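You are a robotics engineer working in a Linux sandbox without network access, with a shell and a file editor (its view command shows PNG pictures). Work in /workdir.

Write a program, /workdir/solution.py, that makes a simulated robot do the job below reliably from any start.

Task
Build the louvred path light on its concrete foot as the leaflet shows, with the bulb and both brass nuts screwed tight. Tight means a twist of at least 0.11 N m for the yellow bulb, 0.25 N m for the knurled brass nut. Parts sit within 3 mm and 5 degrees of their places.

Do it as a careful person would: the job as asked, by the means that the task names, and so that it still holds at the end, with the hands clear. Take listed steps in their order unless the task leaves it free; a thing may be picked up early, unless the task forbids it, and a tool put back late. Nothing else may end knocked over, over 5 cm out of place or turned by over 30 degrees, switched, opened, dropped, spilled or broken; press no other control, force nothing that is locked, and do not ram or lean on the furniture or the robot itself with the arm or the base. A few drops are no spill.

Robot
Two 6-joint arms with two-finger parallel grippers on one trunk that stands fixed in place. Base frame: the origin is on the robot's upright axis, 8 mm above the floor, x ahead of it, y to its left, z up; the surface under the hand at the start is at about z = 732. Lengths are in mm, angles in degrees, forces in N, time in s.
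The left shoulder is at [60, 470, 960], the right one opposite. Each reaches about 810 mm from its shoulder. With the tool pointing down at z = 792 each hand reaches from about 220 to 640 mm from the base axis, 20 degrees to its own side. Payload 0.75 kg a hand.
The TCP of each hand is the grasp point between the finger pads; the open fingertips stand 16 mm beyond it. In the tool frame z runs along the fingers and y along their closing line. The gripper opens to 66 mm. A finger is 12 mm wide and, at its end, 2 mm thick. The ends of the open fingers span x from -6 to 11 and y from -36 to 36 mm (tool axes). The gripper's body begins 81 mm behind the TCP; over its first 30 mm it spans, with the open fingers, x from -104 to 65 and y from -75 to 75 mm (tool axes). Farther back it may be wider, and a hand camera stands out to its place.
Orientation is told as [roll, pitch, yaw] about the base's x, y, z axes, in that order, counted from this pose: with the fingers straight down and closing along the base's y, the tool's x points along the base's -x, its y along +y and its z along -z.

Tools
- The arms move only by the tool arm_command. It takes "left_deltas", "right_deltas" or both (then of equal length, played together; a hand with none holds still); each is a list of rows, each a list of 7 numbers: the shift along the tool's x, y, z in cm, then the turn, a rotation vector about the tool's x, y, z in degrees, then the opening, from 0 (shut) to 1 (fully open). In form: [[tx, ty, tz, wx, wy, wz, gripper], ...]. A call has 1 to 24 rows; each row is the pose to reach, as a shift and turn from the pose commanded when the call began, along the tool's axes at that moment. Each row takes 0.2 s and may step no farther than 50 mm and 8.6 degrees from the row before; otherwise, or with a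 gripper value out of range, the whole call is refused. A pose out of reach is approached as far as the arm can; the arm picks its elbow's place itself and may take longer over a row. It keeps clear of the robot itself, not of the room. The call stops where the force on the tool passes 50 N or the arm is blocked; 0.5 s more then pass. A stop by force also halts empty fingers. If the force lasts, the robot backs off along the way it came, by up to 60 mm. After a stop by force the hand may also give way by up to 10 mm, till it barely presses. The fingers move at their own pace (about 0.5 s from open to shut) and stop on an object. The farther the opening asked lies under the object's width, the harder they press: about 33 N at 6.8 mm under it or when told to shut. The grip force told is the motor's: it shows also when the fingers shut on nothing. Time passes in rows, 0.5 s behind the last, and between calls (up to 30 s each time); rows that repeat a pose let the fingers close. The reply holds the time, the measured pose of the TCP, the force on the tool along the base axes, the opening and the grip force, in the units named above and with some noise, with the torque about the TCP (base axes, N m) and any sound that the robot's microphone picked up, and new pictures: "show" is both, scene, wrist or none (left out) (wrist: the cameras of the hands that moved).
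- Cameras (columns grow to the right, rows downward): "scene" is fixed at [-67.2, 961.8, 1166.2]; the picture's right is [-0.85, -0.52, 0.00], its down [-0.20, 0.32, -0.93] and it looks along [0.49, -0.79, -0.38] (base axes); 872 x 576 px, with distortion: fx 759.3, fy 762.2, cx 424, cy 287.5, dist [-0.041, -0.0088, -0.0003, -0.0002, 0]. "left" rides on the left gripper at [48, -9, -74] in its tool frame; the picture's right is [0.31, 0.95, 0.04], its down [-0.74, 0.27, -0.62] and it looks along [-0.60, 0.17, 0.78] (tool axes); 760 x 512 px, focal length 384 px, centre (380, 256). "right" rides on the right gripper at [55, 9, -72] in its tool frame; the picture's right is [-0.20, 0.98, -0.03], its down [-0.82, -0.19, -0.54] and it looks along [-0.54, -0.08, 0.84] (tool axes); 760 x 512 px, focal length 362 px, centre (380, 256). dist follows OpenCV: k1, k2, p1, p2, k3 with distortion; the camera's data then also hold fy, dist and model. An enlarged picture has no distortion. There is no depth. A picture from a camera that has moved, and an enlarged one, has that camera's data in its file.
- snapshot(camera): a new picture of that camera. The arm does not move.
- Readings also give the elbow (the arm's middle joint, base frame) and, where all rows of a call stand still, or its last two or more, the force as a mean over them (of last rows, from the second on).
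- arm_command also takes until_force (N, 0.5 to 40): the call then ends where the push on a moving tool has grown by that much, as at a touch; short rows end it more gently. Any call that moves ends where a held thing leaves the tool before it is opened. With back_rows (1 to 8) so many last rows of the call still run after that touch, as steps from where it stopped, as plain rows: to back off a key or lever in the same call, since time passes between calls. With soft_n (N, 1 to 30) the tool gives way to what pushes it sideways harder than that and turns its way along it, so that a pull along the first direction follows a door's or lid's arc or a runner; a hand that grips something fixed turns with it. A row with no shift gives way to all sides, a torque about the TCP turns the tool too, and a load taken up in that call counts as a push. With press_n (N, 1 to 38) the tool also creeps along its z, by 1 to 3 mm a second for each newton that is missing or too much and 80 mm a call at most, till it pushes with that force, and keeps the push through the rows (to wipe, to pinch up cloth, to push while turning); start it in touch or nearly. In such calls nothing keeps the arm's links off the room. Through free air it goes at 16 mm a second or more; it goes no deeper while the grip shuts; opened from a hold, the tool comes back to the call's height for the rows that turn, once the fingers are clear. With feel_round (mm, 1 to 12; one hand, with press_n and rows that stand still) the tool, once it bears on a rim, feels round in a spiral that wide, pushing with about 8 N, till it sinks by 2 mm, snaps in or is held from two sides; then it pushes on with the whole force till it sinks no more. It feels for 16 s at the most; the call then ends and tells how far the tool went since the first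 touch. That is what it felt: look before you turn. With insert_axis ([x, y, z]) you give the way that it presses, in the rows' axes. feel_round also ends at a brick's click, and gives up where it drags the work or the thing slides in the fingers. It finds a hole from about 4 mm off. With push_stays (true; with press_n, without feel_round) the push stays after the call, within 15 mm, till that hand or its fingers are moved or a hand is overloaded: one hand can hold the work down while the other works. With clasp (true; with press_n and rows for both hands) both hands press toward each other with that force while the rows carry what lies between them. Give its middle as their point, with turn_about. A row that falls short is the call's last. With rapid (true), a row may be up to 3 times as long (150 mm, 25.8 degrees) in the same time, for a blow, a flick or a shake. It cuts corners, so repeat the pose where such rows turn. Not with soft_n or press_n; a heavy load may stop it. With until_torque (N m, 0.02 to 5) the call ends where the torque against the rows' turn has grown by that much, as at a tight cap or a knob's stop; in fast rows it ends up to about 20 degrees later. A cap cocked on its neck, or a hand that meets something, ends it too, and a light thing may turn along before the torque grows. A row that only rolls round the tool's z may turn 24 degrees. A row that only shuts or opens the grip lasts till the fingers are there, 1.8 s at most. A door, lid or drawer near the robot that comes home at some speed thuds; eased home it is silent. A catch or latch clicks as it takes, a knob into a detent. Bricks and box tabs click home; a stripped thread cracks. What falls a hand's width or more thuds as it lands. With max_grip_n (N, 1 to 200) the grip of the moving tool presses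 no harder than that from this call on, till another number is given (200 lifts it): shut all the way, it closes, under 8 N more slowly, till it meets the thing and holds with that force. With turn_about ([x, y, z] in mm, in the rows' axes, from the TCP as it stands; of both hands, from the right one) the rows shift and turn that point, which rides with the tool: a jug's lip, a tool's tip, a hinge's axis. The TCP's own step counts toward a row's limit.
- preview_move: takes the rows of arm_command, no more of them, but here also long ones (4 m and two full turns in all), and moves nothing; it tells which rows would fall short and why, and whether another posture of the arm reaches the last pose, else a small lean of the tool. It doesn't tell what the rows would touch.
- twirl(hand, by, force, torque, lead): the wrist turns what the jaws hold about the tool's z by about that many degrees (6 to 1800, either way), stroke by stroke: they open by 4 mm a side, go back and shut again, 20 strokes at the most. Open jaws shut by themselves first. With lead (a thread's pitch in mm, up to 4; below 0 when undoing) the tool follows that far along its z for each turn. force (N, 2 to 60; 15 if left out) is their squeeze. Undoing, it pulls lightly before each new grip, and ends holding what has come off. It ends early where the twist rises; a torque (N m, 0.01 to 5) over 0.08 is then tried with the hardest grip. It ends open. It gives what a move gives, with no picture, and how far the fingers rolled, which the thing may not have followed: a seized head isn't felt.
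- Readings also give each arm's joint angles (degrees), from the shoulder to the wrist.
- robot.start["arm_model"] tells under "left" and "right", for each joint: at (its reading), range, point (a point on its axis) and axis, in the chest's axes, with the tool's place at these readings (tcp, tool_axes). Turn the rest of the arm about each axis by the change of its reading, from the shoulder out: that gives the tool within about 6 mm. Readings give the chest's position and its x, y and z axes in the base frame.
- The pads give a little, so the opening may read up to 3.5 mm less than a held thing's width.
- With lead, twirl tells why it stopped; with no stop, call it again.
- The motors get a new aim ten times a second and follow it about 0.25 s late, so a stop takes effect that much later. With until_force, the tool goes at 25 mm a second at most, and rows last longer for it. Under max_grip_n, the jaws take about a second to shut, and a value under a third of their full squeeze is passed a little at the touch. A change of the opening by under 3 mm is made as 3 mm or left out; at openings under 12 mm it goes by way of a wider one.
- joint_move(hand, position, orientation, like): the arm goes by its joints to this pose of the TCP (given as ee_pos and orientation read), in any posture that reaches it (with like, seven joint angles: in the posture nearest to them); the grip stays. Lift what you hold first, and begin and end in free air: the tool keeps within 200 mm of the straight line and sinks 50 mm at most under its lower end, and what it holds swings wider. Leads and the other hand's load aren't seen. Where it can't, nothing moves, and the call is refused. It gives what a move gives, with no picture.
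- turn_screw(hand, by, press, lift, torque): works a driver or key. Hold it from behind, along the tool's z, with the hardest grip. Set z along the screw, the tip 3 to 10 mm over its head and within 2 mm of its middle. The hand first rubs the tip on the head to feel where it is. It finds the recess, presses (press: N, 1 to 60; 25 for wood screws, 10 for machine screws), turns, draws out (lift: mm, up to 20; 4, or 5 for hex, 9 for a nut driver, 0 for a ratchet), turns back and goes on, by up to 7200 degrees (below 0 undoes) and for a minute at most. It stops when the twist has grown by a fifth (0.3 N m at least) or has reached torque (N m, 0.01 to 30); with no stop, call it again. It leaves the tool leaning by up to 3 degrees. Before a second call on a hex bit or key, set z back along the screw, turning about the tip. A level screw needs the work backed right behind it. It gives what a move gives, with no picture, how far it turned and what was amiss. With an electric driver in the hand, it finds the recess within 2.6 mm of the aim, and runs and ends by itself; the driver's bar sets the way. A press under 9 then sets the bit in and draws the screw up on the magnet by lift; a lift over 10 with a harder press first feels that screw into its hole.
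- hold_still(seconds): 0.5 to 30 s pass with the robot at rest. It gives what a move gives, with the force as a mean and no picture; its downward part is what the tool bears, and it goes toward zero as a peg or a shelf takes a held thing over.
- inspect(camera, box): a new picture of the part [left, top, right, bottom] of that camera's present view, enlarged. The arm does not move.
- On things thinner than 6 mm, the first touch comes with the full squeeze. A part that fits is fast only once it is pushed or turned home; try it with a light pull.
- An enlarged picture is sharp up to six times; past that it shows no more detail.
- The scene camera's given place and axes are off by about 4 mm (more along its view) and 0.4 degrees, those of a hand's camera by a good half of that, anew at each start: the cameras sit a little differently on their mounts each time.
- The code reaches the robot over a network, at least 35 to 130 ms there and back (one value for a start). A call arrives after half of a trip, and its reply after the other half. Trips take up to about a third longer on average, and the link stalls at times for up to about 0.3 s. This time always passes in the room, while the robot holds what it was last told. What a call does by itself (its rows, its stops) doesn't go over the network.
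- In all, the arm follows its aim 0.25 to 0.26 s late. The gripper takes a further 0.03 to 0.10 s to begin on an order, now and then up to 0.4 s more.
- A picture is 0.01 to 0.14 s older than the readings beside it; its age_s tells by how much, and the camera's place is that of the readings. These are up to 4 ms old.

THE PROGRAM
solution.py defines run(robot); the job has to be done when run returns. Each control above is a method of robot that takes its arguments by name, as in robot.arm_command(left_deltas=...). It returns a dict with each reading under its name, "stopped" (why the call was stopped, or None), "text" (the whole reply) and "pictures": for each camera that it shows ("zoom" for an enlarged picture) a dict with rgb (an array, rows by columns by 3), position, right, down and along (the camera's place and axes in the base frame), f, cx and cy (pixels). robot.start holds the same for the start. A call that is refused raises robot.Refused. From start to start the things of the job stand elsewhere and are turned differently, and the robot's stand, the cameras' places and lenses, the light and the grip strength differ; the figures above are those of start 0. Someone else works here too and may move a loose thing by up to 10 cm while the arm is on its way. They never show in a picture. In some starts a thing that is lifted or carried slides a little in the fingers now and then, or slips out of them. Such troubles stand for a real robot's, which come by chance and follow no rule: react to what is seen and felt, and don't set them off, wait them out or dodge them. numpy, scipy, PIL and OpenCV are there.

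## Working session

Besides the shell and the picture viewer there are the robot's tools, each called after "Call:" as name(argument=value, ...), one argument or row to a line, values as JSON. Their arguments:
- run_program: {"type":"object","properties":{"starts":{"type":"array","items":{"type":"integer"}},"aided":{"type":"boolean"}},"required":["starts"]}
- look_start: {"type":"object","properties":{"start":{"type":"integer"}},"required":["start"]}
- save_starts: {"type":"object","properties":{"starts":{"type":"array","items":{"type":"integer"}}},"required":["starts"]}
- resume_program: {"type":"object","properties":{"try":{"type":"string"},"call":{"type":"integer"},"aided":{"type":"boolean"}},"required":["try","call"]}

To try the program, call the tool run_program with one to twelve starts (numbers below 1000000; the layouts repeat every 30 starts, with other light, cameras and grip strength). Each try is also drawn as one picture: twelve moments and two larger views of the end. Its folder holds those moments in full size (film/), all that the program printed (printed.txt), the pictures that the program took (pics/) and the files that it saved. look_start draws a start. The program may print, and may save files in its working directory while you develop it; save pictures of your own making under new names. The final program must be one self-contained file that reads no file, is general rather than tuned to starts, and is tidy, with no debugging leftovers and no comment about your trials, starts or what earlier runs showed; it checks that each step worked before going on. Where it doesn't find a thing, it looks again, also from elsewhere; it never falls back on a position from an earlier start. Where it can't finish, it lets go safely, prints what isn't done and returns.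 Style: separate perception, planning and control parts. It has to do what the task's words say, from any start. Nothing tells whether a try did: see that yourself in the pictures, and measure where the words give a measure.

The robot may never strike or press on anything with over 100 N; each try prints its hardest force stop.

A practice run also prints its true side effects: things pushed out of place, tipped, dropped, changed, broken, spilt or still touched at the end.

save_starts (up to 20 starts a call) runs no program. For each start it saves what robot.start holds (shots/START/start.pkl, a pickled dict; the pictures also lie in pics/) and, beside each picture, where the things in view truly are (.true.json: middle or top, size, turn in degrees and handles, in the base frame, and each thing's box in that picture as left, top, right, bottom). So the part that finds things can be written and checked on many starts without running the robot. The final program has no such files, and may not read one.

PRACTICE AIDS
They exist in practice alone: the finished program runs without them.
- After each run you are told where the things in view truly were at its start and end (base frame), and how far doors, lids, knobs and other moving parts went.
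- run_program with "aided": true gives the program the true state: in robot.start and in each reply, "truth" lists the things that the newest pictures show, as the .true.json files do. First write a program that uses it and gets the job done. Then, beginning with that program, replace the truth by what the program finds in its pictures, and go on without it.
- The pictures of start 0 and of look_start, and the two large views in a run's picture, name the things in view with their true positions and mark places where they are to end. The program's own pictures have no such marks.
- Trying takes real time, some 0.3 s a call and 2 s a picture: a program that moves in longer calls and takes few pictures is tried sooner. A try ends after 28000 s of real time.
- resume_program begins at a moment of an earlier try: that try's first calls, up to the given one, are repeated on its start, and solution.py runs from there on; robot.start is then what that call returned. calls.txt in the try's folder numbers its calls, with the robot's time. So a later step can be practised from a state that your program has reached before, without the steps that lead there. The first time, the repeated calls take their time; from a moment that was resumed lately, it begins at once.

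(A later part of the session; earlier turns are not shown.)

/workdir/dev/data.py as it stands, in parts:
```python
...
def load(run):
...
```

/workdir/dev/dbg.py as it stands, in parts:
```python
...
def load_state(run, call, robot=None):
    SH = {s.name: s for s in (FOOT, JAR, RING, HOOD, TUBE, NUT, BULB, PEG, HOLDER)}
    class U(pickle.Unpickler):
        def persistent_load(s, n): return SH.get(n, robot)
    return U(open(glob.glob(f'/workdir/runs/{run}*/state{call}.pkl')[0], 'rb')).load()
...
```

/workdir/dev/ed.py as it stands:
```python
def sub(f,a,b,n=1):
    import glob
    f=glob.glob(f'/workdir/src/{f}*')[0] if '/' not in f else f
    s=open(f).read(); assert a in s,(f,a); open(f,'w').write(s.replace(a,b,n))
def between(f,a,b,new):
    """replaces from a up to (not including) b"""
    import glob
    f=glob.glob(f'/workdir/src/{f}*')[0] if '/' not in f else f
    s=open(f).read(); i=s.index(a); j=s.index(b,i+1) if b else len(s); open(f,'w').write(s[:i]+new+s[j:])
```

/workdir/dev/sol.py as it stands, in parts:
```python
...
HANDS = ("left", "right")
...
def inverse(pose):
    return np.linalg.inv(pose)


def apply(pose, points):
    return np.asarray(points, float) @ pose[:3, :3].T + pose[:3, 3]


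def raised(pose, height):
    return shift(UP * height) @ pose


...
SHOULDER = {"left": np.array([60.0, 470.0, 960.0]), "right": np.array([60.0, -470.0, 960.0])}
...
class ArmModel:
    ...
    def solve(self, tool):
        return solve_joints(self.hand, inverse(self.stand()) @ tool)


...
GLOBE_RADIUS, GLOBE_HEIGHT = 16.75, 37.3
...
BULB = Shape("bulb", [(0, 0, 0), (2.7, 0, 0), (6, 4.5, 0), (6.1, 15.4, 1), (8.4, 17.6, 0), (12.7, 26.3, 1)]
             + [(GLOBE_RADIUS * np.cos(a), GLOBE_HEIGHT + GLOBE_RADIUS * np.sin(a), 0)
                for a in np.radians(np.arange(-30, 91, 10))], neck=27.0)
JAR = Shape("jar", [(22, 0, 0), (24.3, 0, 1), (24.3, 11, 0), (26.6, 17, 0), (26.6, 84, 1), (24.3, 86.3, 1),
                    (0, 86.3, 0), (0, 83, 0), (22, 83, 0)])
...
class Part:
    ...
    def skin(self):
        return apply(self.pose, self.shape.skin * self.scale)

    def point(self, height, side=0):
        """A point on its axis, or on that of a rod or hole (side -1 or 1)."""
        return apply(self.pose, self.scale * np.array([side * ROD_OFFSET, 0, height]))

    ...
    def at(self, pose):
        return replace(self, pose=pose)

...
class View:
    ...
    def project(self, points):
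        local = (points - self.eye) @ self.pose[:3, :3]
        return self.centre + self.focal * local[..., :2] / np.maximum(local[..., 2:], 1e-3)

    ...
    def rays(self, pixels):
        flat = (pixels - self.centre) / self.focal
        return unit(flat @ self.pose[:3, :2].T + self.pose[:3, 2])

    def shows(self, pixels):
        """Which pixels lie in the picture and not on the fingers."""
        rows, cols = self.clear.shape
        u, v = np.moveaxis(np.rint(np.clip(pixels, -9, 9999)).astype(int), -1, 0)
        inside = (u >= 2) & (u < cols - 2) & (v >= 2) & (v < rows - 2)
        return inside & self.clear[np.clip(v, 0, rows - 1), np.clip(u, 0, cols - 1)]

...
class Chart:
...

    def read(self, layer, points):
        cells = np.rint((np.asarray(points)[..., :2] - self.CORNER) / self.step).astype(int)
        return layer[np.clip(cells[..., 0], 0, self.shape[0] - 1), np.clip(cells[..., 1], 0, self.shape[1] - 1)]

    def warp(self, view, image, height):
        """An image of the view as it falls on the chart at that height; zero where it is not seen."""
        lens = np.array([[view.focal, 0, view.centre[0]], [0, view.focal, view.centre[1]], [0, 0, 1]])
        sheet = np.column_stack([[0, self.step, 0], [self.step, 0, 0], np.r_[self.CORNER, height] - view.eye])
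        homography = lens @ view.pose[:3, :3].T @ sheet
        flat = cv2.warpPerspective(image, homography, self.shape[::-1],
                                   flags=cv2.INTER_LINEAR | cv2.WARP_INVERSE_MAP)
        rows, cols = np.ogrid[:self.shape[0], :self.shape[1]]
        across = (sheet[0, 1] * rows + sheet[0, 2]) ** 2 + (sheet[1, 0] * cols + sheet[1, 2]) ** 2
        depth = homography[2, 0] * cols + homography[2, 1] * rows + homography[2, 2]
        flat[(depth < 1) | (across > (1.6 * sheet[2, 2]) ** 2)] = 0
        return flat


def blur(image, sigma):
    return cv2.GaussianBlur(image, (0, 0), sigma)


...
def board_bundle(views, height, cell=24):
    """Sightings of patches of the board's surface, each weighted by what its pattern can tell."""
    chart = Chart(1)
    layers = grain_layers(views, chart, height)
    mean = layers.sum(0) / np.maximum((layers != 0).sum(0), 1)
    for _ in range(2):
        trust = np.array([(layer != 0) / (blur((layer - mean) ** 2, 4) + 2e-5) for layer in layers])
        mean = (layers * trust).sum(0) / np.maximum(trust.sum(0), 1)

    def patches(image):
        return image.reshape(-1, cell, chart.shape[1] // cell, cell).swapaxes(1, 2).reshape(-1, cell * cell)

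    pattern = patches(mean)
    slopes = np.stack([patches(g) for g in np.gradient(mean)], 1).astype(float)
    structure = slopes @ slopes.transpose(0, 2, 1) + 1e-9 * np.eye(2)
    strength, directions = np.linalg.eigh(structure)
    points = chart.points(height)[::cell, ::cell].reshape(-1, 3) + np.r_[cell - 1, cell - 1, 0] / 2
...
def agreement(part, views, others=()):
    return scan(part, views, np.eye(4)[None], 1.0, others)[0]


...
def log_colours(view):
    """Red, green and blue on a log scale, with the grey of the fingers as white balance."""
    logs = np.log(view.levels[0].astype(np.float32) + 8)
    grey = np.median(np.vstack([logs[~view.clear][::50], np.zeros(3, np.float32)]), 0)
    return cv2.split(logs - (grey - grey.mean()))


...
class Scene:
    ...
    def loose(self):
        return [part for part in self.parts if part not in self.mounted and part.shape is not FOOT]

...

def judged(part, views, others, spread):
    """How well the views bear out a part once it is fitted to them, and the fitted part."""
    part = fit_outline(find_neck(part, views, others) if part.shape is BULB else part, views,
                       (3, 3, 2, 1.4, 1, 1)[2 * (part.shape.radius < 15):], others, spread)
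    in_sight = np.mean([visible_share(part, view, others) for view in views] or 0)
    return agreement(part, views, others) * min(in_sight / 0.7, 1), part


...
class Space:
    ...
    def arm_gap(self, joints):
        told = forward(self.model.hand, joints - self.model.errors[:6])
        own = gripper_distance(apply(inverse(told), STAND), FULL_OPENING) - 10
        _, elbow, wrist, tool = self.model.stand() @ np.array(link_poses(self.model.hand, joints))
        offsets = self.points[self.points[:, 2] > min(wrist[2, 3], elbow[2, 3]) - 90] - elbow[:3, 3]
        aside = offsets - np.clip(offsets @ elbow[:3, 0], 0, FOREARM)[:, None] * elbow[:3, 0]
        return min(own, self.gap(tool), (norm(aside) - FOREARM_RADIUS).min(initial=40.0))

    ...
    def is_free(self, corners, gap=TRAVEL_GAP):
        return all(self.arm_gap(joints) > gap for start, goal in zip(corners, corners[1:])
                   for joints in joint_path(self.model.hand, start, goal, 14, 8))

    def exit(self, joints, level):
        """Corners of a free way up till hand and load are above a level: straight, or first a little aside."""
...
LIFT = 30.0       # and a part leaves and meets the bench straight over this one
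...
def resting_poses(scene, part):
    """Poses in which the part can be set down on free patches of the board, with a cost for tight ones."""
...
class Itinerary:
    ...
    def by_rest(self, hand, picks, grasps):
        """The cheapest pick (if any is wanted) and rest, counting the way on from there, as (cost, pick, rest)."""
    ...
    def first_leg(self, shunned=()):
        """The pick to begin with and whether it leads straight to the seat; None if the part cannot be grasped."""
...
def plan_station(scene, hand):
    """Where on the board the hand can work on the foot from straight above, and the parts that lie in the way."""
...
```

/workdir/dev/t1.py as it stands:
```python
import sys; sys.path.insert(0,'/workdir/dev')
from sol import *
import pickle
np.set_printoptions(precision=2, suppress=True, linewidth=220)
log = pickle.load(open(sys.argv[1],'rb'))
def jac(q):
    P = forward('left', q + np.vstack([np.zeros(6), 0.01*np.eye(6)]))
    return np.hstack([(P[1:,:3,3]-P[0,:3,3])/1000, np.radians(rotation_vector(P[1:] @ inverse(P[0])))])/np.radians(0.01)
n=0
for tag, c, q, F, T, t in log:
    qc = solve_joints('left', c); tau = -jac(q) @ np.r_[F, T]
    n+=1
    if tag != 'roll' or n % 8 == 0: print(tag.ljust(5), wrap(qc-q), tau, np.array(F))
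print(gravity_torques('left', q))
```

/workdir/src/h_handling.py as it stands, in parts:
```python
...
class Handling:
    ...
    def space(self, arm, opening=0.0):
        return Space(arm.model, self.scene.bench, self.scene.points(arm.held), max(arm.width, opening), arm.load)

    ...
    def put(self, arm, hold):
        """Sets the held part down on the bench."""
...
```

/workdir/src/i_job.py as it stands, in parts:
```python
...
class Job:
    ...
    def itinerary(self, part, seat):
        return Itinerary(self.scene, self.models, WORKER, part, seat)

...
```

```bash
cd /workdir/dev && cat > t2.py <<'E'
from data import *
for run in sorted(glob.glob('/workdir/runs/050*')+glob.glob('/workdir/runs/042*')):
    models,views,T,st=load(os.path.basename(run)); out={h:[] for h in HANDS}
    for v in views:
        r,g,b=log_colours(v); m=cv2.erode(((np.minimum(r,g)-b>0.7)&v.clear).astype(np.uint8),None,iterations=5); L,n=ndimage.label(m)
        for i in range(1,n+1):
            if (L==i).sum()>100:
                c=np.array(ndimage.center_of_mass(L==i))[::-1]; ray=v.rays(c); p=v.eye+ray*(775-v.eye[2])/ray[2]
                out[v.model.hand].append((np.median((r-g)[L==i]),p[0],p[1]))
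    o=np.array(out['left']+out['right']); o=o[o[:,1]<800]; f=lambda x: np.percentile(x,[10,50,90]) if len(x) else None
    print(run[-11:], f(o[o[:,2]<430,0]), f(o[o[:,2]>440,0]))
E
python3 t2.py
```

```text
042_start10 [0.19 0.19 0.19] None
042_start11 [0.13 0.17 0.19] None
/042_start2 [0.19 0.19 0.19] None
/042_start3 [0.12 0.14 0.16] [0.42 0.42 0.42]
/042_start4 [0.1 0.1 0.1] None
/042_start6 [0.13 0.15 0.18] None
050_start12 [0.1  0.11 0.17] [0.36 0.38 0.4 ]
050_start13 [0.16 0.16 0.16] None
050_start14 [0.14 0.14 0.14] None
050_start15 [0.16 0.17 0.18] [0.31 0.39 0.43]
050_start16 [0.13 0.18 0.19] [0.4  0.41 0.43]
050_start17 [0.09 0.11 0.14] None
050_start18 [0.13 0.18 0.21] [0.36 0.41 0.44]
050_start19 [0.17 0.19 0.24] None
/050_start2 [0.19 0.19 0.19] None
/050_start4 [0.08 0.09 0.1 ] [0.47 0.47 0.47]
```

```bash
cd /workdir && python3 - <<'E'
import sys; sys.path.insert(0,'dev')
from ed import *
sub('b_', '''        trust = np.array([(layer != 0) / (blur((layer - mean) ** 2, 4) + 2e-5) for layer in layers])
        mean = (layers * trust).sum(0) / np.maximum(trust.sum(0), 1)
''', '''        total, trust = sum(np.array([layer, layer != 0]) / (blur((layer - mean) ** 2, 4) + 2e-5) for layer in layers)
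        mean = total / np.maximum(trust, 1)
''')
between('b_', '    def read(self, layer, points):', '    def warp', '')
sub('d_', '''def judged(part, views, others, spread):''', '''def redness(bulb, views):
    """How much redder than yellow a bulb is: there are amber ones about."""
    logs = [np.subtract(*log_colours(view)[:2])[tuple(np.rint(pixel[::-1]).astype(int))] for view in views
            if view.shows(pixel := view.project(bulb.point(GLOBE_HEIGHT)))]
    return max(np.median(logs or 0) - 0.22, 0)


def judged(part, views, others, spread):''')
sub('d_', '''    return agreement(part, views, others) * min(in_sight / 0.7, 1), part
''', '''    doubt = 2 * redness(part, views[:5]) if part.shape is BULB else 0
    return agreement(part, views, others) * min(in_sight / 0.7, 1) - doubt, part
''')
E
dev/use; cd dev; python3 t1.py 050_start12 | cut -c1-80 | sed -n '7p;12,13p;29,40p'
```

```text
board_bundle 278 426 27.6
board_bundle 278 426 39.5
cal 278 278 40.5
add_parts 389 389 159.0
likely_places 389 389 163.3
0.5764973218371638 [298.91 181.21 766.87] 13.228408522711646 [array([5.42, 5.33,
0.5738410538893479 [298.91 181.21 766.85] 13.224971592154645 [array([5.42, 5.33,
0.2879540467262268 [610.09 662.63 769.32] -144.15532741948908 [array([5.42, 5.11
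```

Call:
run_program(
  starts=[2,12,13,14,15,17,19],
)

```text
start 2: the program ran to its end; ended at 1271 s after 771 calls; force stops 0; side effects: none; picture: runs/051_start2/film.png
truly, at the start (base frame, mm): concrete lamp foot middle [502.0, 60.0, 820.0], turned -102.0 degrees; tinted lamp jar middle [640.0, 126.0, 794.0], turned -70.0 degrees; white spacer tube middle [402.0, -204.0, 765.0], turned -14.0 degrees; white spacer tube middle [351.0, -116.0, 765.0], turned -111.0 degrees; green louvre ring middle [435.0, 358.0, 759.0], turned 67.0 degrees; white spacer tube middle [626.0, 26.0, 765.0], turned 39.0 degrees; white spacer tube middle [427.0, -51.0, 765.0], turned 12.0 degrees; green louvre ring middle [645.0, 325.0, 759.0], turned -160.0 degrees; white spacer tube middle [366.0, -46.0, 765.0], turned 7.0 degrees; white spacer tube middle [522.0, -291.0, 746.0], turned 173.0 degrees; black lamp hood middle [595.0, -155.0, 773.0], turned -151.0 degrees; yellow bulb middle [486.0, 189.0, 768.0], turned 12.0 degrees; knurled brass nut middle [347.0, 59.0, 747.0], turned 18.0 degrees; knurled brass nut middle [429.0, -184.0, 758.0], turned 158.0 degrees; path light board middle [509.0, 75.0, 751.0], turned -96.0 degrees
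truly, at the end (base frame, mm): concrete lamp foot middle [492.0, 224.0, 820.0], turned -107.0 degrees; tinted lamp jar middle [492.0, 224.0, 832.0], turned -128.0 degrees; white spacer tube middle [401.0, -204.0, 765.0], turned -14.0 degrees; white spacer tube middle [505.0, 265.0, 834.0], turned -138.0 degrees; green louvre ring middle [492.0, 223.0, 811.0], turned 73.0 degrees; white spacer tube middle [479.0, 182.0, 803.0], turned 115.0 degrees; green louvre ring middle [345.0, 329.0, 752.0], turned -103.0 degrees; white spacer tube middle [479.0, 182.0, 834.0], turned 116.0 degrees; white spacer tube middle [522.0, -291.0, 746.0], turned 173.0 degrees; black lamp hood middle [594.0, -155.0, 773.0], turned -151.0 degrees; knurled brass nut middle [347.0, 59.0, 747.0], turned 18.0 degrees; knurled brass nut middle [428.0, -184.0, 758.0], turned 158.0 degrees; black lamp holder middle [711.0, 593.0, 768.0], turned -64.0 degrees; black lamp holder middle [741.0, 532.0, 768.0], turned -64.0 degrees
Stopped because no ring is to be seen. Not done: ring, tube, tube, hood, nut, nut.

start 12: the program ran to its end; ended at 1419 s after 1331 calls; force stops 0; side effects: none; picture: runs/051_start12/film.png
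truly, at the start (base frame, mm): concrete lamp foot middle [599.0, 106.0, 817.0], turned 78.0 degrees; tinted lamp jar middle [476.0, 231.0, 793.0], turned 97.0 degrees; white spacer tube middle [272.0, -97.0, 753.0], turned -17.0 degrees; white spacer tube middle [369.0, 297.0, 764.0], turned 13.0 degrees; green louvre ring middle [326.0, 466.0, 759.0], turned -97.0 degrees; white spacer tube middle [418.0, -42.0, 764.0], turned -93.0 degrees; white spacer tube middle [444.0, 124.0, 764.0], turned -81.0 degrees; green louvre ring middle [547.0, 387.0, 759.0], turned 18.0 degrees; white spacer tube middle [500.0, 143.0, 764.0], turned -36.0 degrees; white spacer tube middle [270.0, -18.0, 753.0], turned 144.0 degrees; black lamp hood middle [512.0, -84.0, 773.0], turned 103.0 degrees; yellow bulb middle [300.0, 183.0, 767.0], turned 100.0 degrees; knurled brass nut middle [315.0, 129.0, 758.0], turned -17.0 degrees; knurled brass nut middle [384.0, -74.0, 758.0], turned -41.0 degrees; path light board middle [436.0, 181.0, 751.0], turned -88.0 degrees
truly, at the end (base frame, mm): concrete lamp foot middle [445.0, 231.0, 819.0], turned 52.0 degrees; tinted lamp jar middle [444.0, 231.0, 831.0], turned 46.0 degrees; white spacer tube middle [472.0, 265.0, 863.0], turned -24.0 degrees; green louvre ring middle [445.0, 230.0, 841.0], turned -128.0 degrees; white spacer tube middle [472.0, 265.0, 833.0], turned -133.0 degrees; white spacer tube middle [471.0, 264.0, 802.0], turned 106.0 degrees; green louvre ring middle [445.0, 230.0, 810.0], turned 52.0 degrees; white spacer tube middle [418.0, 197.0, 833.0], turned 12.0 degrees; black lamp hood middle [445.0, 230.0, 886.0], turned 52.0 degrees; knurled brass nut middle [418.0, 197.0, 888.0], turned -56.0 degrees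; knurled brass nut middle [471.0, 265.0, 888.0], turned -64.0 degrees; black lamp holder middle [533.0, 667.0, 767.0], turned -94.0 degrees; amber bulb middle [612.0, 662.0, 770.0], turned -94.0 degrees; black lamp holder middle [537.0, 735.0, 767.0], turned -94.0 degrees; four-hole block middle [572.0, 699.0, 748.0], turned -94.0 degrees; path light board middle [435.0, 182.0, 751.0], turned -88.0 degrees
The path light is built; the bulb and both nuts are tight.

start 13: the program ran to its end; ended at 408 s after 315 calls; force stops 0; side effects: pl jar is still touched; picture: runs/051_start13/film.png
truly, at the start (base frame, mm): concrete lamp foot middle [472.0, 186.0, 820.0], turned -70.0 degrees; tinted lamp jar middle [684.0, 176.0, 766.0], turned 90.0 degrees; white spacer tube middle [482.0, -119.0, 764.0], turned 0.0 degrees; white spacer tube middle [341.0, -28.0, 764.0], turned -98.0 degrees; green louvre ring middle [364.0, 421.0, 758.0], turned 77.0 degrees; white spacer tube middle [293.0, 200.0, 764.0], turned -74.0 degrees; white spacer tube middle [597.0, 269.0, 745.0], turned 92.0 degrees; green louvre ring middle [571.0, 471.0, 758.0], turned 78.0 degrees; white spacer tube middle [548.0, 330.0, 764.0], turned -145.0 degrees; white spacer tube middle [305.0, 1.0, 764.0], turned -81.0 degrees; black lamp hood middle [522.0, -4.0, 772.0], turned -76.0 degrees; yellow bulb middle [354.0, 73.0, 767.0], turned 179.0 degrees; knurled brass nut middle [316.0, -161.0, 748.0], turned 176.0 degrees; knurled brass nut middle [386.0, -70.0, 757.0], turned -11.0 degrees; path light board middle [435.0, 203.0, 750.0], turned -88.0 degrees
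truly, at the end (base frame, mm): concrete lamp foot middle [420.0, 233.0, 820.0], turned -71.0 degrees; tinted lamp jar middle [683.0, 175.0, 794.0], turned 92.0 degrees; white spacer tube middle [482.0, -118.0, 764.0], turned 0.0 degrees; white spacer tube middle [341.0, -28.0, 764.0], turned -98.0 degrees; green louvre ring middle [364.0, 421.0, 758.0], turned 77.0 degrees; white spacer tube middle [293.0, 200.0, 764.0], turned -74.0 degrees; white spacer tube middle [597.0, 269.0, 745.0], turned 92.0 degrees; green louvre ring middle [571.0, 471.0, 758.0], turned 78.0 degrees; white spacer tube middle [548.0, 330.0, 764.0], turned -145.0 degrees; white spacer tube middle [305.0, 1.0, 764.0], turned -81.0 degrees; black lamp hood middle [522.0, -4.0, 772.0], turned -76.0 degrees; yellow bulb middle [420.0, 233.0, 824.0], turned 172.0 degrees; knurled brass nut middle [386.0, -70.0, 757.0], turned -11.0 degrees; path light leaflet middle [848.0, 258.0, 870.0], turned -72.0 degrees; path light board middle [435.0, 203.0, 750.0], turned -88.0 degrees; red work t-shirt middle [822.0, -85.0, 781.0], its own corners (two of the hem, then the upper outer ends) [[804.0, 8.0, 741.0], [842.0, -93.0, 739.0], [685.0, -18.0, 750.0], [874.0, -10.0, 739.0]], the middle of its top edge [802.0, -198.0, 742.0], 12% lying open
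Stopped because there is no free way. Not done: jar, tube, tube, ring, tube, tube, ring, tube, tube, hood, nut, nut.
The left hand stays where it is: there is no free way.

start 14: the program ran to its end; ended at 1672 s after 1472 calls; force stops 0; side effects: none; picture: runs/051_start14/film.png
truly, at the start (base frame, mm): concrete lamp foot middle [459.0, 124.0, 823.0], turned -82.0 degrees; tinted lamp jar middle [595.0, 188.0, 798.0], turned 71.0 degrees; white spacer tube middle [611.0, 140.0, 758.0], turned 6.0 degrees; green louvre ring middle [382.0, 368.0, 763.0], turned -134.0 degrees; white spacer tube middle [358.0, -100.0, 769.0], turned -140.0 degrees; white spacer tube middle [553.0, 59.0, 769.0], turned -81.0 degrees; green louvre ring middle [601.0, 368.0, 763.0], turned -108.0 degrees; white spacer tube middle [271.0, -212.0, 758.0], turned 48.0 degrees; white spacer tube middle [332.0, -3.0, 769.0], turned 27.0 degrees; black lamp hood middle [516.0, -143.0, 777.0], turned -1.0 degrees; yellow bulb middle [393.0, 276.0, 772.0], turned 16.0 degrees; knurled brass nut middle [443.0, -2.0, 762.0], turned -27.0 degrees; knurled brass nut middle [373.0, -139.0, 762.0], turned 147.0 degrees; path light board middle [448.0, 121.0, 755.0], turned -98.0 degrees
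truly, at the end (base frame, mm): concrete lamp foot middle [351.0, 101.0, 823.0], turned 39.0 degrees; green louvre ring middle [352.0, 101.0, 814.0], turned 39.0 degrees; white spacer tube middle [318.0, 74.0, 867.0], turned -62.0 degrees; white spacer tube middle [318.0, 75.0, 836.0], turned -38.0 degrees; green louvre ring middle [352.0, 101.0, 845.0], turned 38.0 degrees; white spacer tube middle [318.0, 74.0, 806.0], turned 135.0 degrees; black lamp hood middle [352.0, 101.0, 889.0], turned 39.0 degrees; knurled brass nut middle [317.0, 74.0, 891.0], turned -161.0 degrees; knurled brass nut middle [384.0, 128.0, 891.0], turned -3.0 degrees; black lamp holder middle [644.0, 605.0, 772.0], turned -91.0 degrees; black lamp holder middle [645.0, 672.0, 772.0], turned -91.0 degrees; amber bulb middle [723.0, 604.0, 774.0], turned -91.0 degrees
The path light is built; the bulb and both nuts are tight.

start 15: the program ran to its end; ended at 560 s after 230 calls; force stops 0; side effects: none; picture: runs/051_start15/film.png
truly, at the start (base frame, mm): concrete lamp foot middle [438.0, -48.0, 823.0], turned -85.0 degrees; tinted lamp jar middle [547.0, 118.0, 797.0], turned -138.0 degrees; white spacer tube middle [285.0, -303.0, 768.0], turned -104.0 degrees; white spacer tube middle [427.0, -338.0, 768.0], turned 128.0 degrees; green louvre ring middle [373.0, 246.0, 763.0], turned 125.0 degrees; white spacer tube middle [288.0, -102.0, 768.0], turned -49.0 degrees; white spacer tube middle [335.0, -228.0, 768.0], turned -37.0 degrees; green louvre ring middle [586.0, 274.0, 761.0], turned 131.0 degrees; white spacer tube middle [543.0, -100.0, 768.0], turned 143.0 degrees; white spacer tube middle [234.0, -306.0, 768.0], turned 106.0 degrees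; black lamp hood middle [458.0, -247.0, 777.0], turned -37.0 degrees; yellow bulb middle [463.0, 60.0, 771.0], turned 141.0 degrees; knurled brass nut middle [290.0, -193.0, 762.0], turned -92.0 degrees; knurled brass nut middle [325.0, -293.0, 762.0], turned 147.0 degrees; black lamp holder middle [610.0, 526.0, 771.0], turned -133.0 degrees; black lamp holder middle [656.0, 575.0, 771.0], turned -133.0 degrees
truly, at the end (base frame, mm): concrete lamp foot middle [438.0, -48.0, 823.0], turned -85.0 degrees; tinted lamp jar middle [547.0, 118.0, 797.0], turned -138.0 degrees; white spacer tube middle [285.0, -303.0, 768.0], turned -104.0 degrees; white spacer tube middle [427.0, -338.0, 768.0], turned 128.0 degrees; green louvre ring middle [373.0, 246.0, 763.0], turned 125.0 degrees; white spacer tube middle [288.0, -102.0, 768.0], turned -49.0 degrees; white spacer tube middle [335.0, -228.0, 768.0], turned -37.0 degrees; green louvre ring middle [586.0, 274.0, 761.0], turned 131.0 degrees; white spacer tube middle [543.0, -100.0, 768.0], turned 143.0 degrees; white spacer tube middle [234.0, -306.0, 768.0], turned 106.0 degrees; black lamp hood middle [458.0, -247.0, 777.0], turned -37.0 degrees; yellow bulb middle [320.0, -56.0, 768.0], turned 105.0 degrees; knurled brass nut middle [290.0, -193.0, 762.0], turned -92.0 degrees; knurled brass nut middle [325.0, -293.0, 762.0], turned 147.0 degrees; black lamp holder middle [610.0, 526.0, 771.0], turned -133.0 degrees; amber bulb middle [668.0, 472.0, 774.0], turned -133.0 degrees
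Stopped because the ring cannot be grasped. Not done: bulb, jar, tube, tube, ring, tube, tube, ring, tube, tube, hood, nut, nut.

start 17: the program ran to its end; ended at 1654 s after 1427 calls; force stops 0; side effects: none; picture: runs/051_start17/film.png
truly, at the start (base frame, mm): concrete lamp foot middle [510.0, 232.0, 813.0], turned -171.0 degrees; tinted lamp jar middle [369.0, 99.0, 787.0], turned -115.0 degrees; white spacer tube middle [275.0, 295.0, 747.0], turned -50.0 degrees; white spacer tube middle [374.0, -6.0, 758.0], turned 45.0 degrees; green louvre ring middle [295.0, 441.0, 752.0], turned -19.0 degrees; white spacer tube middle [435.0, 131.0, 758.0], turned -164.0 degrees; white spacer tube middle [592.0, 327.0, 747.0], turned 69.0 degrees; green louvre ring middle [528.0, 513.0, 752.0], turned 23.0 degrees; white spacer tube middle [319.0, -58.0, 740.0], turned -73.0 degrees; white spacer tube middle [371.0, -101.0, 758.0], turned 48.0 degrees; black lamp hood middle [569.0, 81.0, 767.0], turned 175.0 degrees; yellow bulb middle [332.0, 328.0, 771.0], turned -3.0 degrees; knurled brass nut middle [481.0, -71.0, 752.0], turned -151.0 degrees; knurled brass nut middle [452.0, -21.0, 752.0], turned 169.0 degrees; path light board middle [445.0, 241.0, 744.0], turned -81.0 degrees
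truly, at the end (base frame, mm): concrete lamp foot middle [442.0, 276.0, 813.0], turned -177.0 degrees; green louvre ring middle [441.0, 276.0, 804.0], turned 3.0 degrees; green louvre ring middle [442.0, 275.0, 835.0], turned 3.0 degrees; black lamp hood middle [442.0, 275.0, 880.0], turned -177.0 degrees; knurled brass nut middle [485.0, 278.0, 882.0], turned 157.0 degrees; knurled brass nut middle [399.0, 274.0, 882.0], turned -96.0 degrees; path light board middle [444.0, 242.0, 744.0], turned -81.0 degrees
The path light is built; the bulb and both nuts are tight.

start 19: the program ran to its end; ended at 1609 s after 1462 calls; force stops 0; side effects: none; picture: runs/051_start19/film.png
truly, at the start (base frame, mm): concrete lamp foot middle [640.0, 231.0, 831.0], turned 21.0 degrees; tinted lamp jar middle [395.0, 92.0, 804.0], turned 86.0 degrees; white spacer tube middle [437.0, -106.0, 775.0], turned -133.0 degrees; white spacer tube middle [477.0, 17.0, 775.0], turned 136.0 degrees; green louvre ring middle [328.0, 513.0, 769.0], turned -126.0 degrees; white spacer tube middle [409.0, 43.0, 775.0], turned -125.0 degrees; white spacer tube middle [315.0, 341.0, 775.0], turned 114.0 degrees; green louvre ring middle [565.0, 555.0, 765.0], turned -8.0 degrees; white spacer tube middle [416.0, 10.0, 775.0], turned -145.0 degrees; white spacer tube middle [536.0, 129.0, 775.0], turned 45.0 degrees; black lamp hood middle [631.0, 50.0, 783.0], turned 91.0 degrees; yellow bulb middle [519.0, 320.0, 778.0], turned 119.0 degrees; knurled brass nut middle [494.0, -145.0, 756.0], turned -127.0 degrees; knurled brass nut middle [531.0, -60.0, 768.0], turned -170.0 degrees; path light board middle [495.0, 219.0, 761.0], turned -75.0 degrees
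truly, at the end (base frame, mm): concrete lamp foot middle [432.0, 215.0, 831.0], turned 15.0 degrees; tinted lamp jar middle [433.0, 215.0, 843.0], turned 100.0 degrees; green louvre ring middle [432.0, 216.0, 822.0], turned -165.0 degrees; white spacer tube middle [390.0, 204.0, 845.0], turned -77.0 degrees; green louvre ring middle [433.0, 216.0, 853.0], turned 16.0 degrees; white spacer tube middle [390.0, 204.0, 876.0], turned -68.0 degrees; white spacer tube middle [390.0, 204.0, 813.0], turned 85.0 degrees; black lamp hood middle [432.0, 214.0, 899.0], turned 15.0 degrees; yellow bulb middle [432.0, 215.0, 835.0], turned -157.0 degrees; knurled brass nut middle [475.0, 227.0, 901.0], turned 33.0 degrees; knurled brass nut middle [390.0, 204.0, 901.0], turned 77.0 degrees; amber bulb middle [535.0, 709.0, 780.0], turned -110.0 degrees; black lamp holder middle [458.0, 737.0, 778.0], turned -110.0 degrees; path light board middle [495.0, 219.0, 761.0], turned -75.0 degrees; four-hole block middle [506.0, 756.0, 758.0], turned -110.0 degrees; amber bulb middle [559.0, 774.0, 780.0], turned -110.0 degrees
The path light is built; the bulb and both nuts are tight.
```

```bash
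cd /workdir; dev/sm 051 14
```

```text
== 051_start12 b18 s136 j339 t371 t410 r450 t505 t541 r578 t605 t640 h675 n703 s732 n1006 s1035 
108 TROUBLE the bulb has moved
327 tight 30 .00 .00 .29 .34 (-0.9 .4 -1.4) 
480 TROUBLE the ring is not on its seat
905 tight? 30 .04 28 -0.05 -0.00 .01 .05 .02 .03 .03 -0.01 .04 .03 (-0.4 .2 -0.6) 
993 tight 30 .23 .26 .31 .33 .31 .33 .30 .29 .34 .40 .36 .38 (0.1 2.3 -0.4) 
1289 tight? 30 .32 33 .28 .33 .31 .33 .32 .32 .27 .23 .23 .18 (-2.5 -0.5 -2.8) 
1318 tight 45 .15 .21 .15 .16 .07 .10 .26 .29 .32 .40 .35 .44 (-1.7 -0.8 -3.0) 
== 051_start13 b18 s99 j304 
50 TROUBLE the bulb is not where it was
127 tight? 30 .02 12 .00 .00 .08 -0.01 -0.02 -0.02 -0.03 -0.03 -0.07 -0.02 (0.4 -1.0 -1.4) 
292 tight 30 .00 .00 .07 .07 .04 .09 .13 .41 (-0.3 .2 -0.7) 
315 TROUBLE there is no free way
== 051_start14 b18 s100 j298 t329 t367 r407 t434 t470 r507 t536 t571 h607 n661 s693 n1060 s1090 s1396 
49 TROUBLE the bulb has moved
286 tight 30 .00 .00 .23 .46 (-0.1 1.7 .0) 
966 tight? 30 .31 32 .28 .30 .25 .33 .32 .28 .30 .29 .23 (0.6 .5 -1.8) 
994 tight? 45 .28 23 .09 .21 .13 .28 .27 .27 .25 .24 .21 .28 (-1.9 -2.4 -1.9) 
1020 tight? 20 .27 21 .20 .22 .26 .26 .27 .28 .25 .17 .09 .09 (-2.0 -2.7 -1.6) 
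1048 tight? 35 .28 23 .20 .29 .24 .28 .30 .25 .27 .23 .23 .22 (-1.9 -2.4 -2.4) 
1356 tight? 30 .25 29 .13 .21 .19 .26 .24 .25 .22 .20 .29 .25 (0.6 -1.2 -0.4) 
1366 TROUBLE the nut is not between the fingers
1372 TROUBLE the foot is not where it was
1424 tight? 30 .31 12 .00 .00 .28 .30 .33 .29 .29 .21 .23 .24 (-3.0 -1.2 -2.4) 
1459 tight? 45 .35 30 .25 .29 .29 .36 .34 .34 .32 .29 .32 .25 (-3.3 -0.5 -1.7) 
== 051_start15 b18 
49 TROUBLE the ring cannot be grasped
== 051_start17 b18 s70 s125 j366 t398 t438 r476 t505 t541 r579 t608 t646 h682 n710 s767 n1105 s1135 
75 TROUBLE the bulb is not on its seat
154 tight? 30 .04 13 .01 .02 .01 .06 .03 .03 -0.02 .03 .02 -0.01 (0.2 .4 -1.8) 
354 tight 30 .00 .00 .19 .10 .18 .18 .32 (0.4 .5 .0) 
490 TROUBLE the ring slid in the fingers
714 TROUBLE the nut is not where it was
981 tight? 30 .04 35 -0.00 -0.01 .02 .03 .06 .03 -0.07 .02 .01 -0.01 (0.4 -0.2 -0.4) 
1093 tight 30 .22 .27 .28 .29 .30 .29 .29 .35 .35 .37 .39 .40 (-0.3 .7 -0.4) 
1414 tight 30 .20 .19 .20 .21 .27 .28 .32 .33 .32 .35 .40 .38 (-0.6 -0.3 -0.7) 
== 051_start19 b18 s140 s233 s293 s394 j442 t473 t512 r550 t577 t614 r650 t678 t712 h749 n777 s806 n1112 s1168 
64 TROUBLE the bulb is not where it was
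227 TROUBLE the bulb is not between the fingers
377 tight? 30 .06 20 .02 .07 -0.06 .06 .02 .10 .04 -0.04 (0.2 -4.4 -2.0) 
388 TROUBLE the bulb is not between the fingers
430 tight 30 .00 .00 .36 .53 (0.0 .4 -1.1) 
852 tight? 30 .05 24 .00 .00 .07 .03 .05 .03 .03 .04 .01 .02 (0.0 .8 -1.1) 
865 tight? 30 .03 9 .00 .00 .07 -0.01 .03 -0.00 .00 .01 .04 (0.6 .1 -1.5) 
1100 tight 30 .23 .26 .24 .29 .24 .24 .31 .29 .34 .33 .40 .41 (-0.0 .5 -0.6) 
1449 tight 30 .10 .14 .17 .24 .23 .27 .28 .36 .35 .38 .36 .39 (-1.1 1.7 -0.5) 
== 051_start2 b18 s109 j349 t380 t419 r458 t484 t520 r558 
83 TROUBLE the bulb has moved
337 tight 30 .00 .00 .38 .63 (-0.5 .8 -0.7) 
576 !! stopped in row 1 (left hand): the held thing left the tool
576 TROUBLE stopped in row 1 (left hand): the held thing left the tool
576 TROUBLE the ring slipped out
602 TROUBLE no ring is to be seen
```

```bash
cd /workdir && dev/lr 051_2 558 640 'still\|   at' ; dev/lr 051_13 304 315; dev/lr 051_15 18 75 'still\|   at\|found'; ls runs/051_start2/*.pkl
```

```text
558 seat tube (0.1 -0.0 0.6) 0.21 0.86 #55
558 MARK ring t 589.80
558 take ring (639.6 326.6 758.9) 1.10 left True
560 look ring (-0.2 0.3 0.1) 0.20 0.81 #56
565 closed in (1.1 -1.0 0.9)
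566 grasped w 39.1 33.1
568 lifted (1.3 0.3 2.9)
569 load ring (1.7 0.1 -1.0) (0.5 0.1 0.2) 0.73 #57
572 load ring (0.1 -0.0 -0.0) (0.0 0.0 0.0) 0.75 #58
573 at 136.00 (0.4 0.2 -0.4) 3.00
574 at 131.00 (0.3 -0.3 -0.4) 3.50
575 load ring (-0.0 0.0 0.0) (0.0 -0.0 -0.0) 0.74 #59
576 !! stopped in row 1 (left hand): the held thing left the tool
576 TROUBLE stopped in row 1 (left hand): the held thing left the tool
576 TROUBLE the ring slipped out
597 foot (-0.2 -0.8 -0.6) (-0.1 0.2 0.3) 0.58 0.50 0.62 #60 #61
597 found ring[343. 331. 765.]1.0:0.27 ring[734. 564. 759.]1.0:0.22
597 found ring[486. 224. 811.]1.0:0.53 ring[584. 215. 781.]0.5:0.26
597 station (0.0 0.0 0.0) []
602 foot (0.4 -0.3 -0.2) (-0.2 -0.3 -0.3) 0.61 0.46 0.65 #62 #63
602 TROUBLE no ring is to be seen
621 foot (-0.1 0.4 0.0) (0.2 0.2 0.2) 0.58 0.51 0.62 #64 #65
621 found ring[341. 330. 764.]1.0:0.25 ring[589. -156. 751.]1.0:0.22
621 found ring[593. 211. 801.]0.7:0.23 ring[586. 204. 800.]0.6:0.22
621 station (0.0 0.0 0.0) []
626 foot (0.2 -0.1 0.1) (-0.1 -0.2 -0.6) 0.59 0.45 0.62 #66 #67
626 TROUBLE no ring is to be seen
304 seat bulb (-0.5 -0.1 0.8) 0.44 0.81 #16
304 MARK jar t 393.90
304 take jar (684.1 173.4 766.7) 6.10 left False
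306 look jar (1.1 -0.3 -0.3) 0.92 0.65 #17
311 closed in (0.6 -0.1 -0.4)
312 grasped w 54.5 33.3
314 lifted (1.3 1.1 2.1)
315 load jar (-0.0 -0.2 -0.4) (-0.0 -0.1 -0.1) 0.72 #18
315 TROUBLE there is no free way
315 TROUBLE there is no free way
315 TROUBLE there is no free way
315 TROUBLE there is no free way
315 TROUBLE there is no free way
315 TROUBLE there is no free way
315 TROUBLE there is no free way
315 TROUBLE there is no free way
315 TROUBLE there is no free way
315 TROUBLE there is no free way
18 MARK bulb t 40.40
18 station (9.4 266.8 -0.3) ['ring', 'bulb']
18 take bulb (465.8 55.9 771.0) 4.63 left False
21 look bulb (-0.5 1.0 0.4) 0.76 0.70 #1
26 closed in (-1.2 -0.4 -0.6)
27 grasped w 32.4 33.0
29 lifted (-1.0 -0.3 -1.7)
30 load bulb (-1.1 0.1 -1.0) (-0.0 -0.4 -0.2) 0.81 #2
33 load bulb (0.2 0.0 -0.2) (-0.0 0.2 -0.3) 0.76 #3
43 closed in (1.8 -0.6 -0.3)
49 look bulb (-0.9 5.1 -2.2) 15.82 0.74 #4
49 station (9.4 266.8 -0.3) ['ring']
49 take ring (376.6 242.0 762.1) inf None False
49 TROUBLE the ring cannot be grasped
68 station (9.4 266.8 -0.3) ['ring']
68 take ring (376.6 242.0 762.1) inf None False
68 TROUBLE the ring cannot be grasped
runs/051_start2/log.pkl
runs/051_start2/log597.pkl
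runs/051_start2/log621.pkl
runs/051_start2/log645.pkl
runs/051_start2/log669.pkl
runs/051_start2/log693.pkl
runs/051_start2/log717.pkl
runs/051_start2/log741.pkl
runs/051_start2/log765.pkl
runs/051_start2/state109.pkl
runs/051_start2/state18.pkl
runs/051_start2/state349.pkl
runs/051_start2/state380.pkl
runs/051_start2/state419.pkl
runs/051_start2/state458.pkl
runs/051_start2/state484.pkl
runs/051_start2/state520.pkl
runs/051_start2/state558.pkl
```

View /workdir/runs/051_start2/film.png

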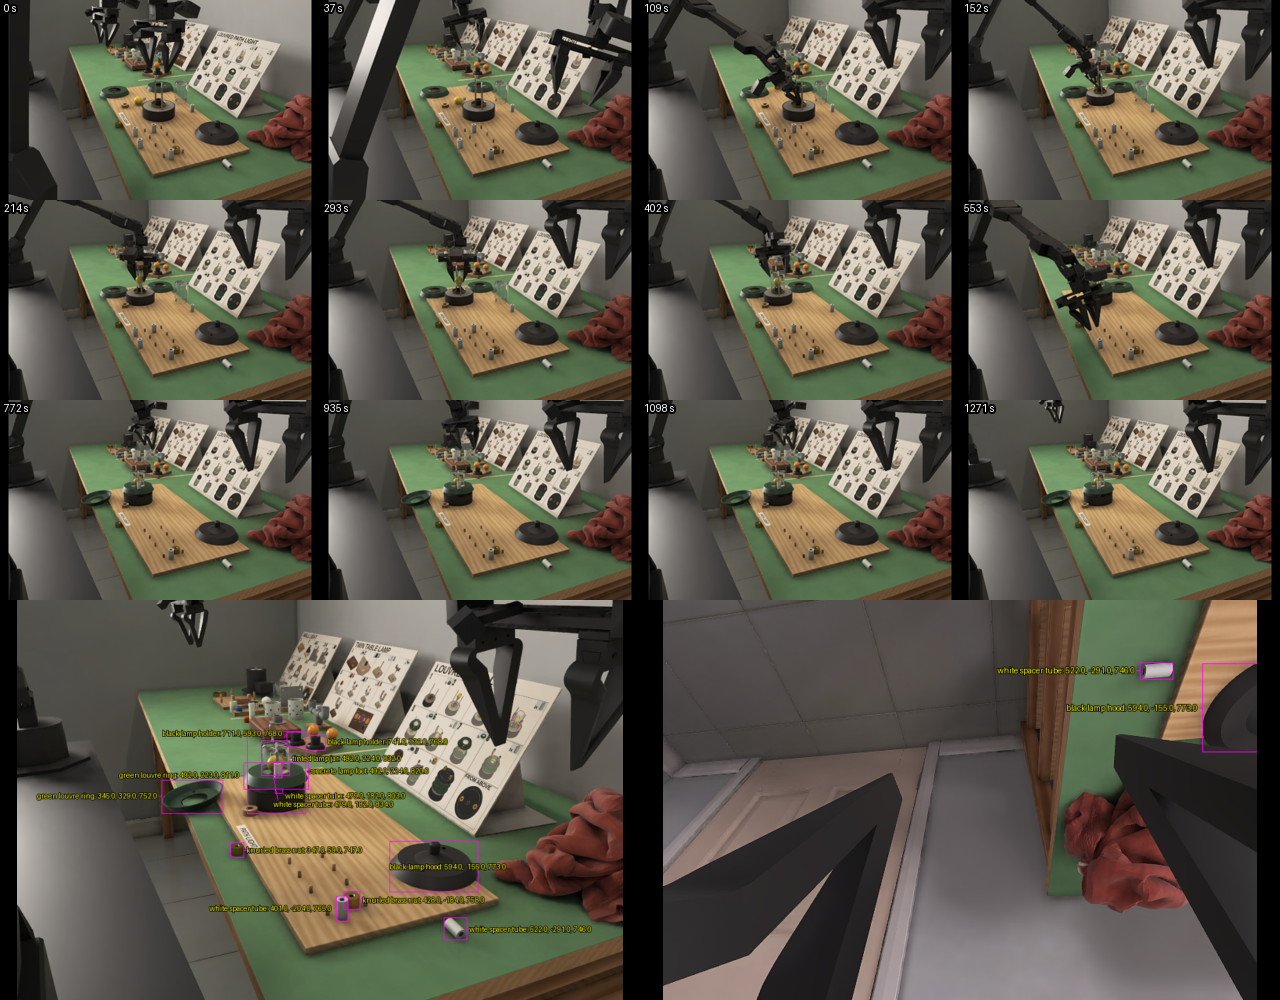

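```bash
cd /workdir/dev && cat > t1.py <<'E'
from data import *
sol.say=lambda *a:0
job=load_state('051_start13',304); sc=job.scene; jar=next(p for p in sc.parts if p.shape is JAR); seat=job.to_do[0]
cost,pick,direct=job.itinerary(jar,seat).first_leg()
print(cost,pick.grip,pick.tool, job.worker.model.solve(pick.tool))
arm=job.arms[pick.hand]; arm.held=jar; arm.load=jar.at(inverse(pick.tool)@jar.pose); arm.grip=pick.grip; arm.width=54
it=job.itinerary(jar,seat); c,_,put=it.by_rest(arm.hand,None,[(arm.grip,inverse(arm.load.pose))]); print(c,put.pose,put.before)
sp=job.hands.space(arm); a=arm.model.solve(raised(pick.tool,LIFT)); b=arm.model.solve(put.before)
print(a,b,sp.arm_gap(a),sp.arm_gap(b))
level=max(p.skin[:,2].max() for p in sc.loose() if p is not jar)+20
for h in level+np.arange(0,300,40):
    up,down=sp.exit(a,h),sp.exit(b,h); print(h,bool(up),bool(down), up and sp.arm_gap(up[-1]), down and sp.arm_gap(down[-1]), up and down and sp.is_free([up[-1],down[-1]]))
print(sc.bench.leaflet)
job=load_state('051_start15',18); sc=job.scene
for p in sc.parts: print(p.shape.name, apply(inverse(sc.bench.board),p.centre))
print(apply(inverse(sc.bench.board),SHOULDER['left']))
sc.station,bl=plan_station(sc,'left'); print(apply(inverse(sc.bench.board),sc.station[:3,3]), len(resting_poses(sc,bl[0])[0]))
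E
python3 t1.py
```

```text
6.097202357772486 Grip(height=28.0, width=53.2, depth=10.0, swings=(110, 180), offset=0.0, lean=0.0, spreads=False, cost=0.3) [[ -0.94   0.     0.34 667.51]
 [ -0.17   0.87  -0.47 178.59]
 [ -0.3   -0.5   -0.81 775.58]
 [  0.     0.     0.     1.  ]] [20.08 62.63 47.95 28.74 42.41  8.31]
4.574085588325707 [[ -0.     1.     0.   488.67]
 [ -0.    -0.     1.   325.1 ]
 [  1.     0.     0.   777.01]
 [  0.     0.     0.     1.  ]] [[  0.    -1.     0.   488.67]
 [ -0.94   0.     0.34 352.73]
 [ -0.34  -0.    -0.94 817.26]
 [  0.     0.     0.     1.  ]]
[20.08 59.53 48.18 27.32 44.95 10.28] [ 23.45  34.37  89.71 -20.37  65.41 123.59] 6.918532465119241 13.360645492457252
816.0165773125573 False True None 25.66222717504445 None
856.0165773125573 False True None 30.0 None
896.0165773125573 False True None 30.0 None
936.0165773125573 False True None 30.0 None
976.0165773125573 False True None 30.0 None
1016.0165773125573 False True None 30.0 None
1056.0165773125573 False True None 30.0 None
1096.0165773125573 False True None 30.0 None
[[  0.47  -0.3   -0.83 749.81]
 [  0.15   0.95  -0.26 236.55]
 [  0.87   0.     0.5  738.16]
 [  0.     0.     0.     1.  ]]
hood [  64.57 -203.88   22.36]
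ring [-117.82  262.18    8.07]
ring [ 85.15 332.41   6.93]
foot [  5.38 -12.73  68.45]
bulb [ 7.56 98.31 17.03]
jar [ 78.06 172.89  42.6 ]
nut [-111.12 -185.15    7.44]
nut [ -55.85 -275.38    7.45]
tube [  52.36 -299.23   14.4 ]
tube [-131.17  -95.78   14.03]
tube [117.88 -42.2   14.32]
tube [ -59.25 -209.5    14.19]
tube [ -93.66 -293.     14.27]
tube [-143.47 -306.92   13.77]
[-474.38  420.64  206.01]
[-40. 250.   0.] 0
```

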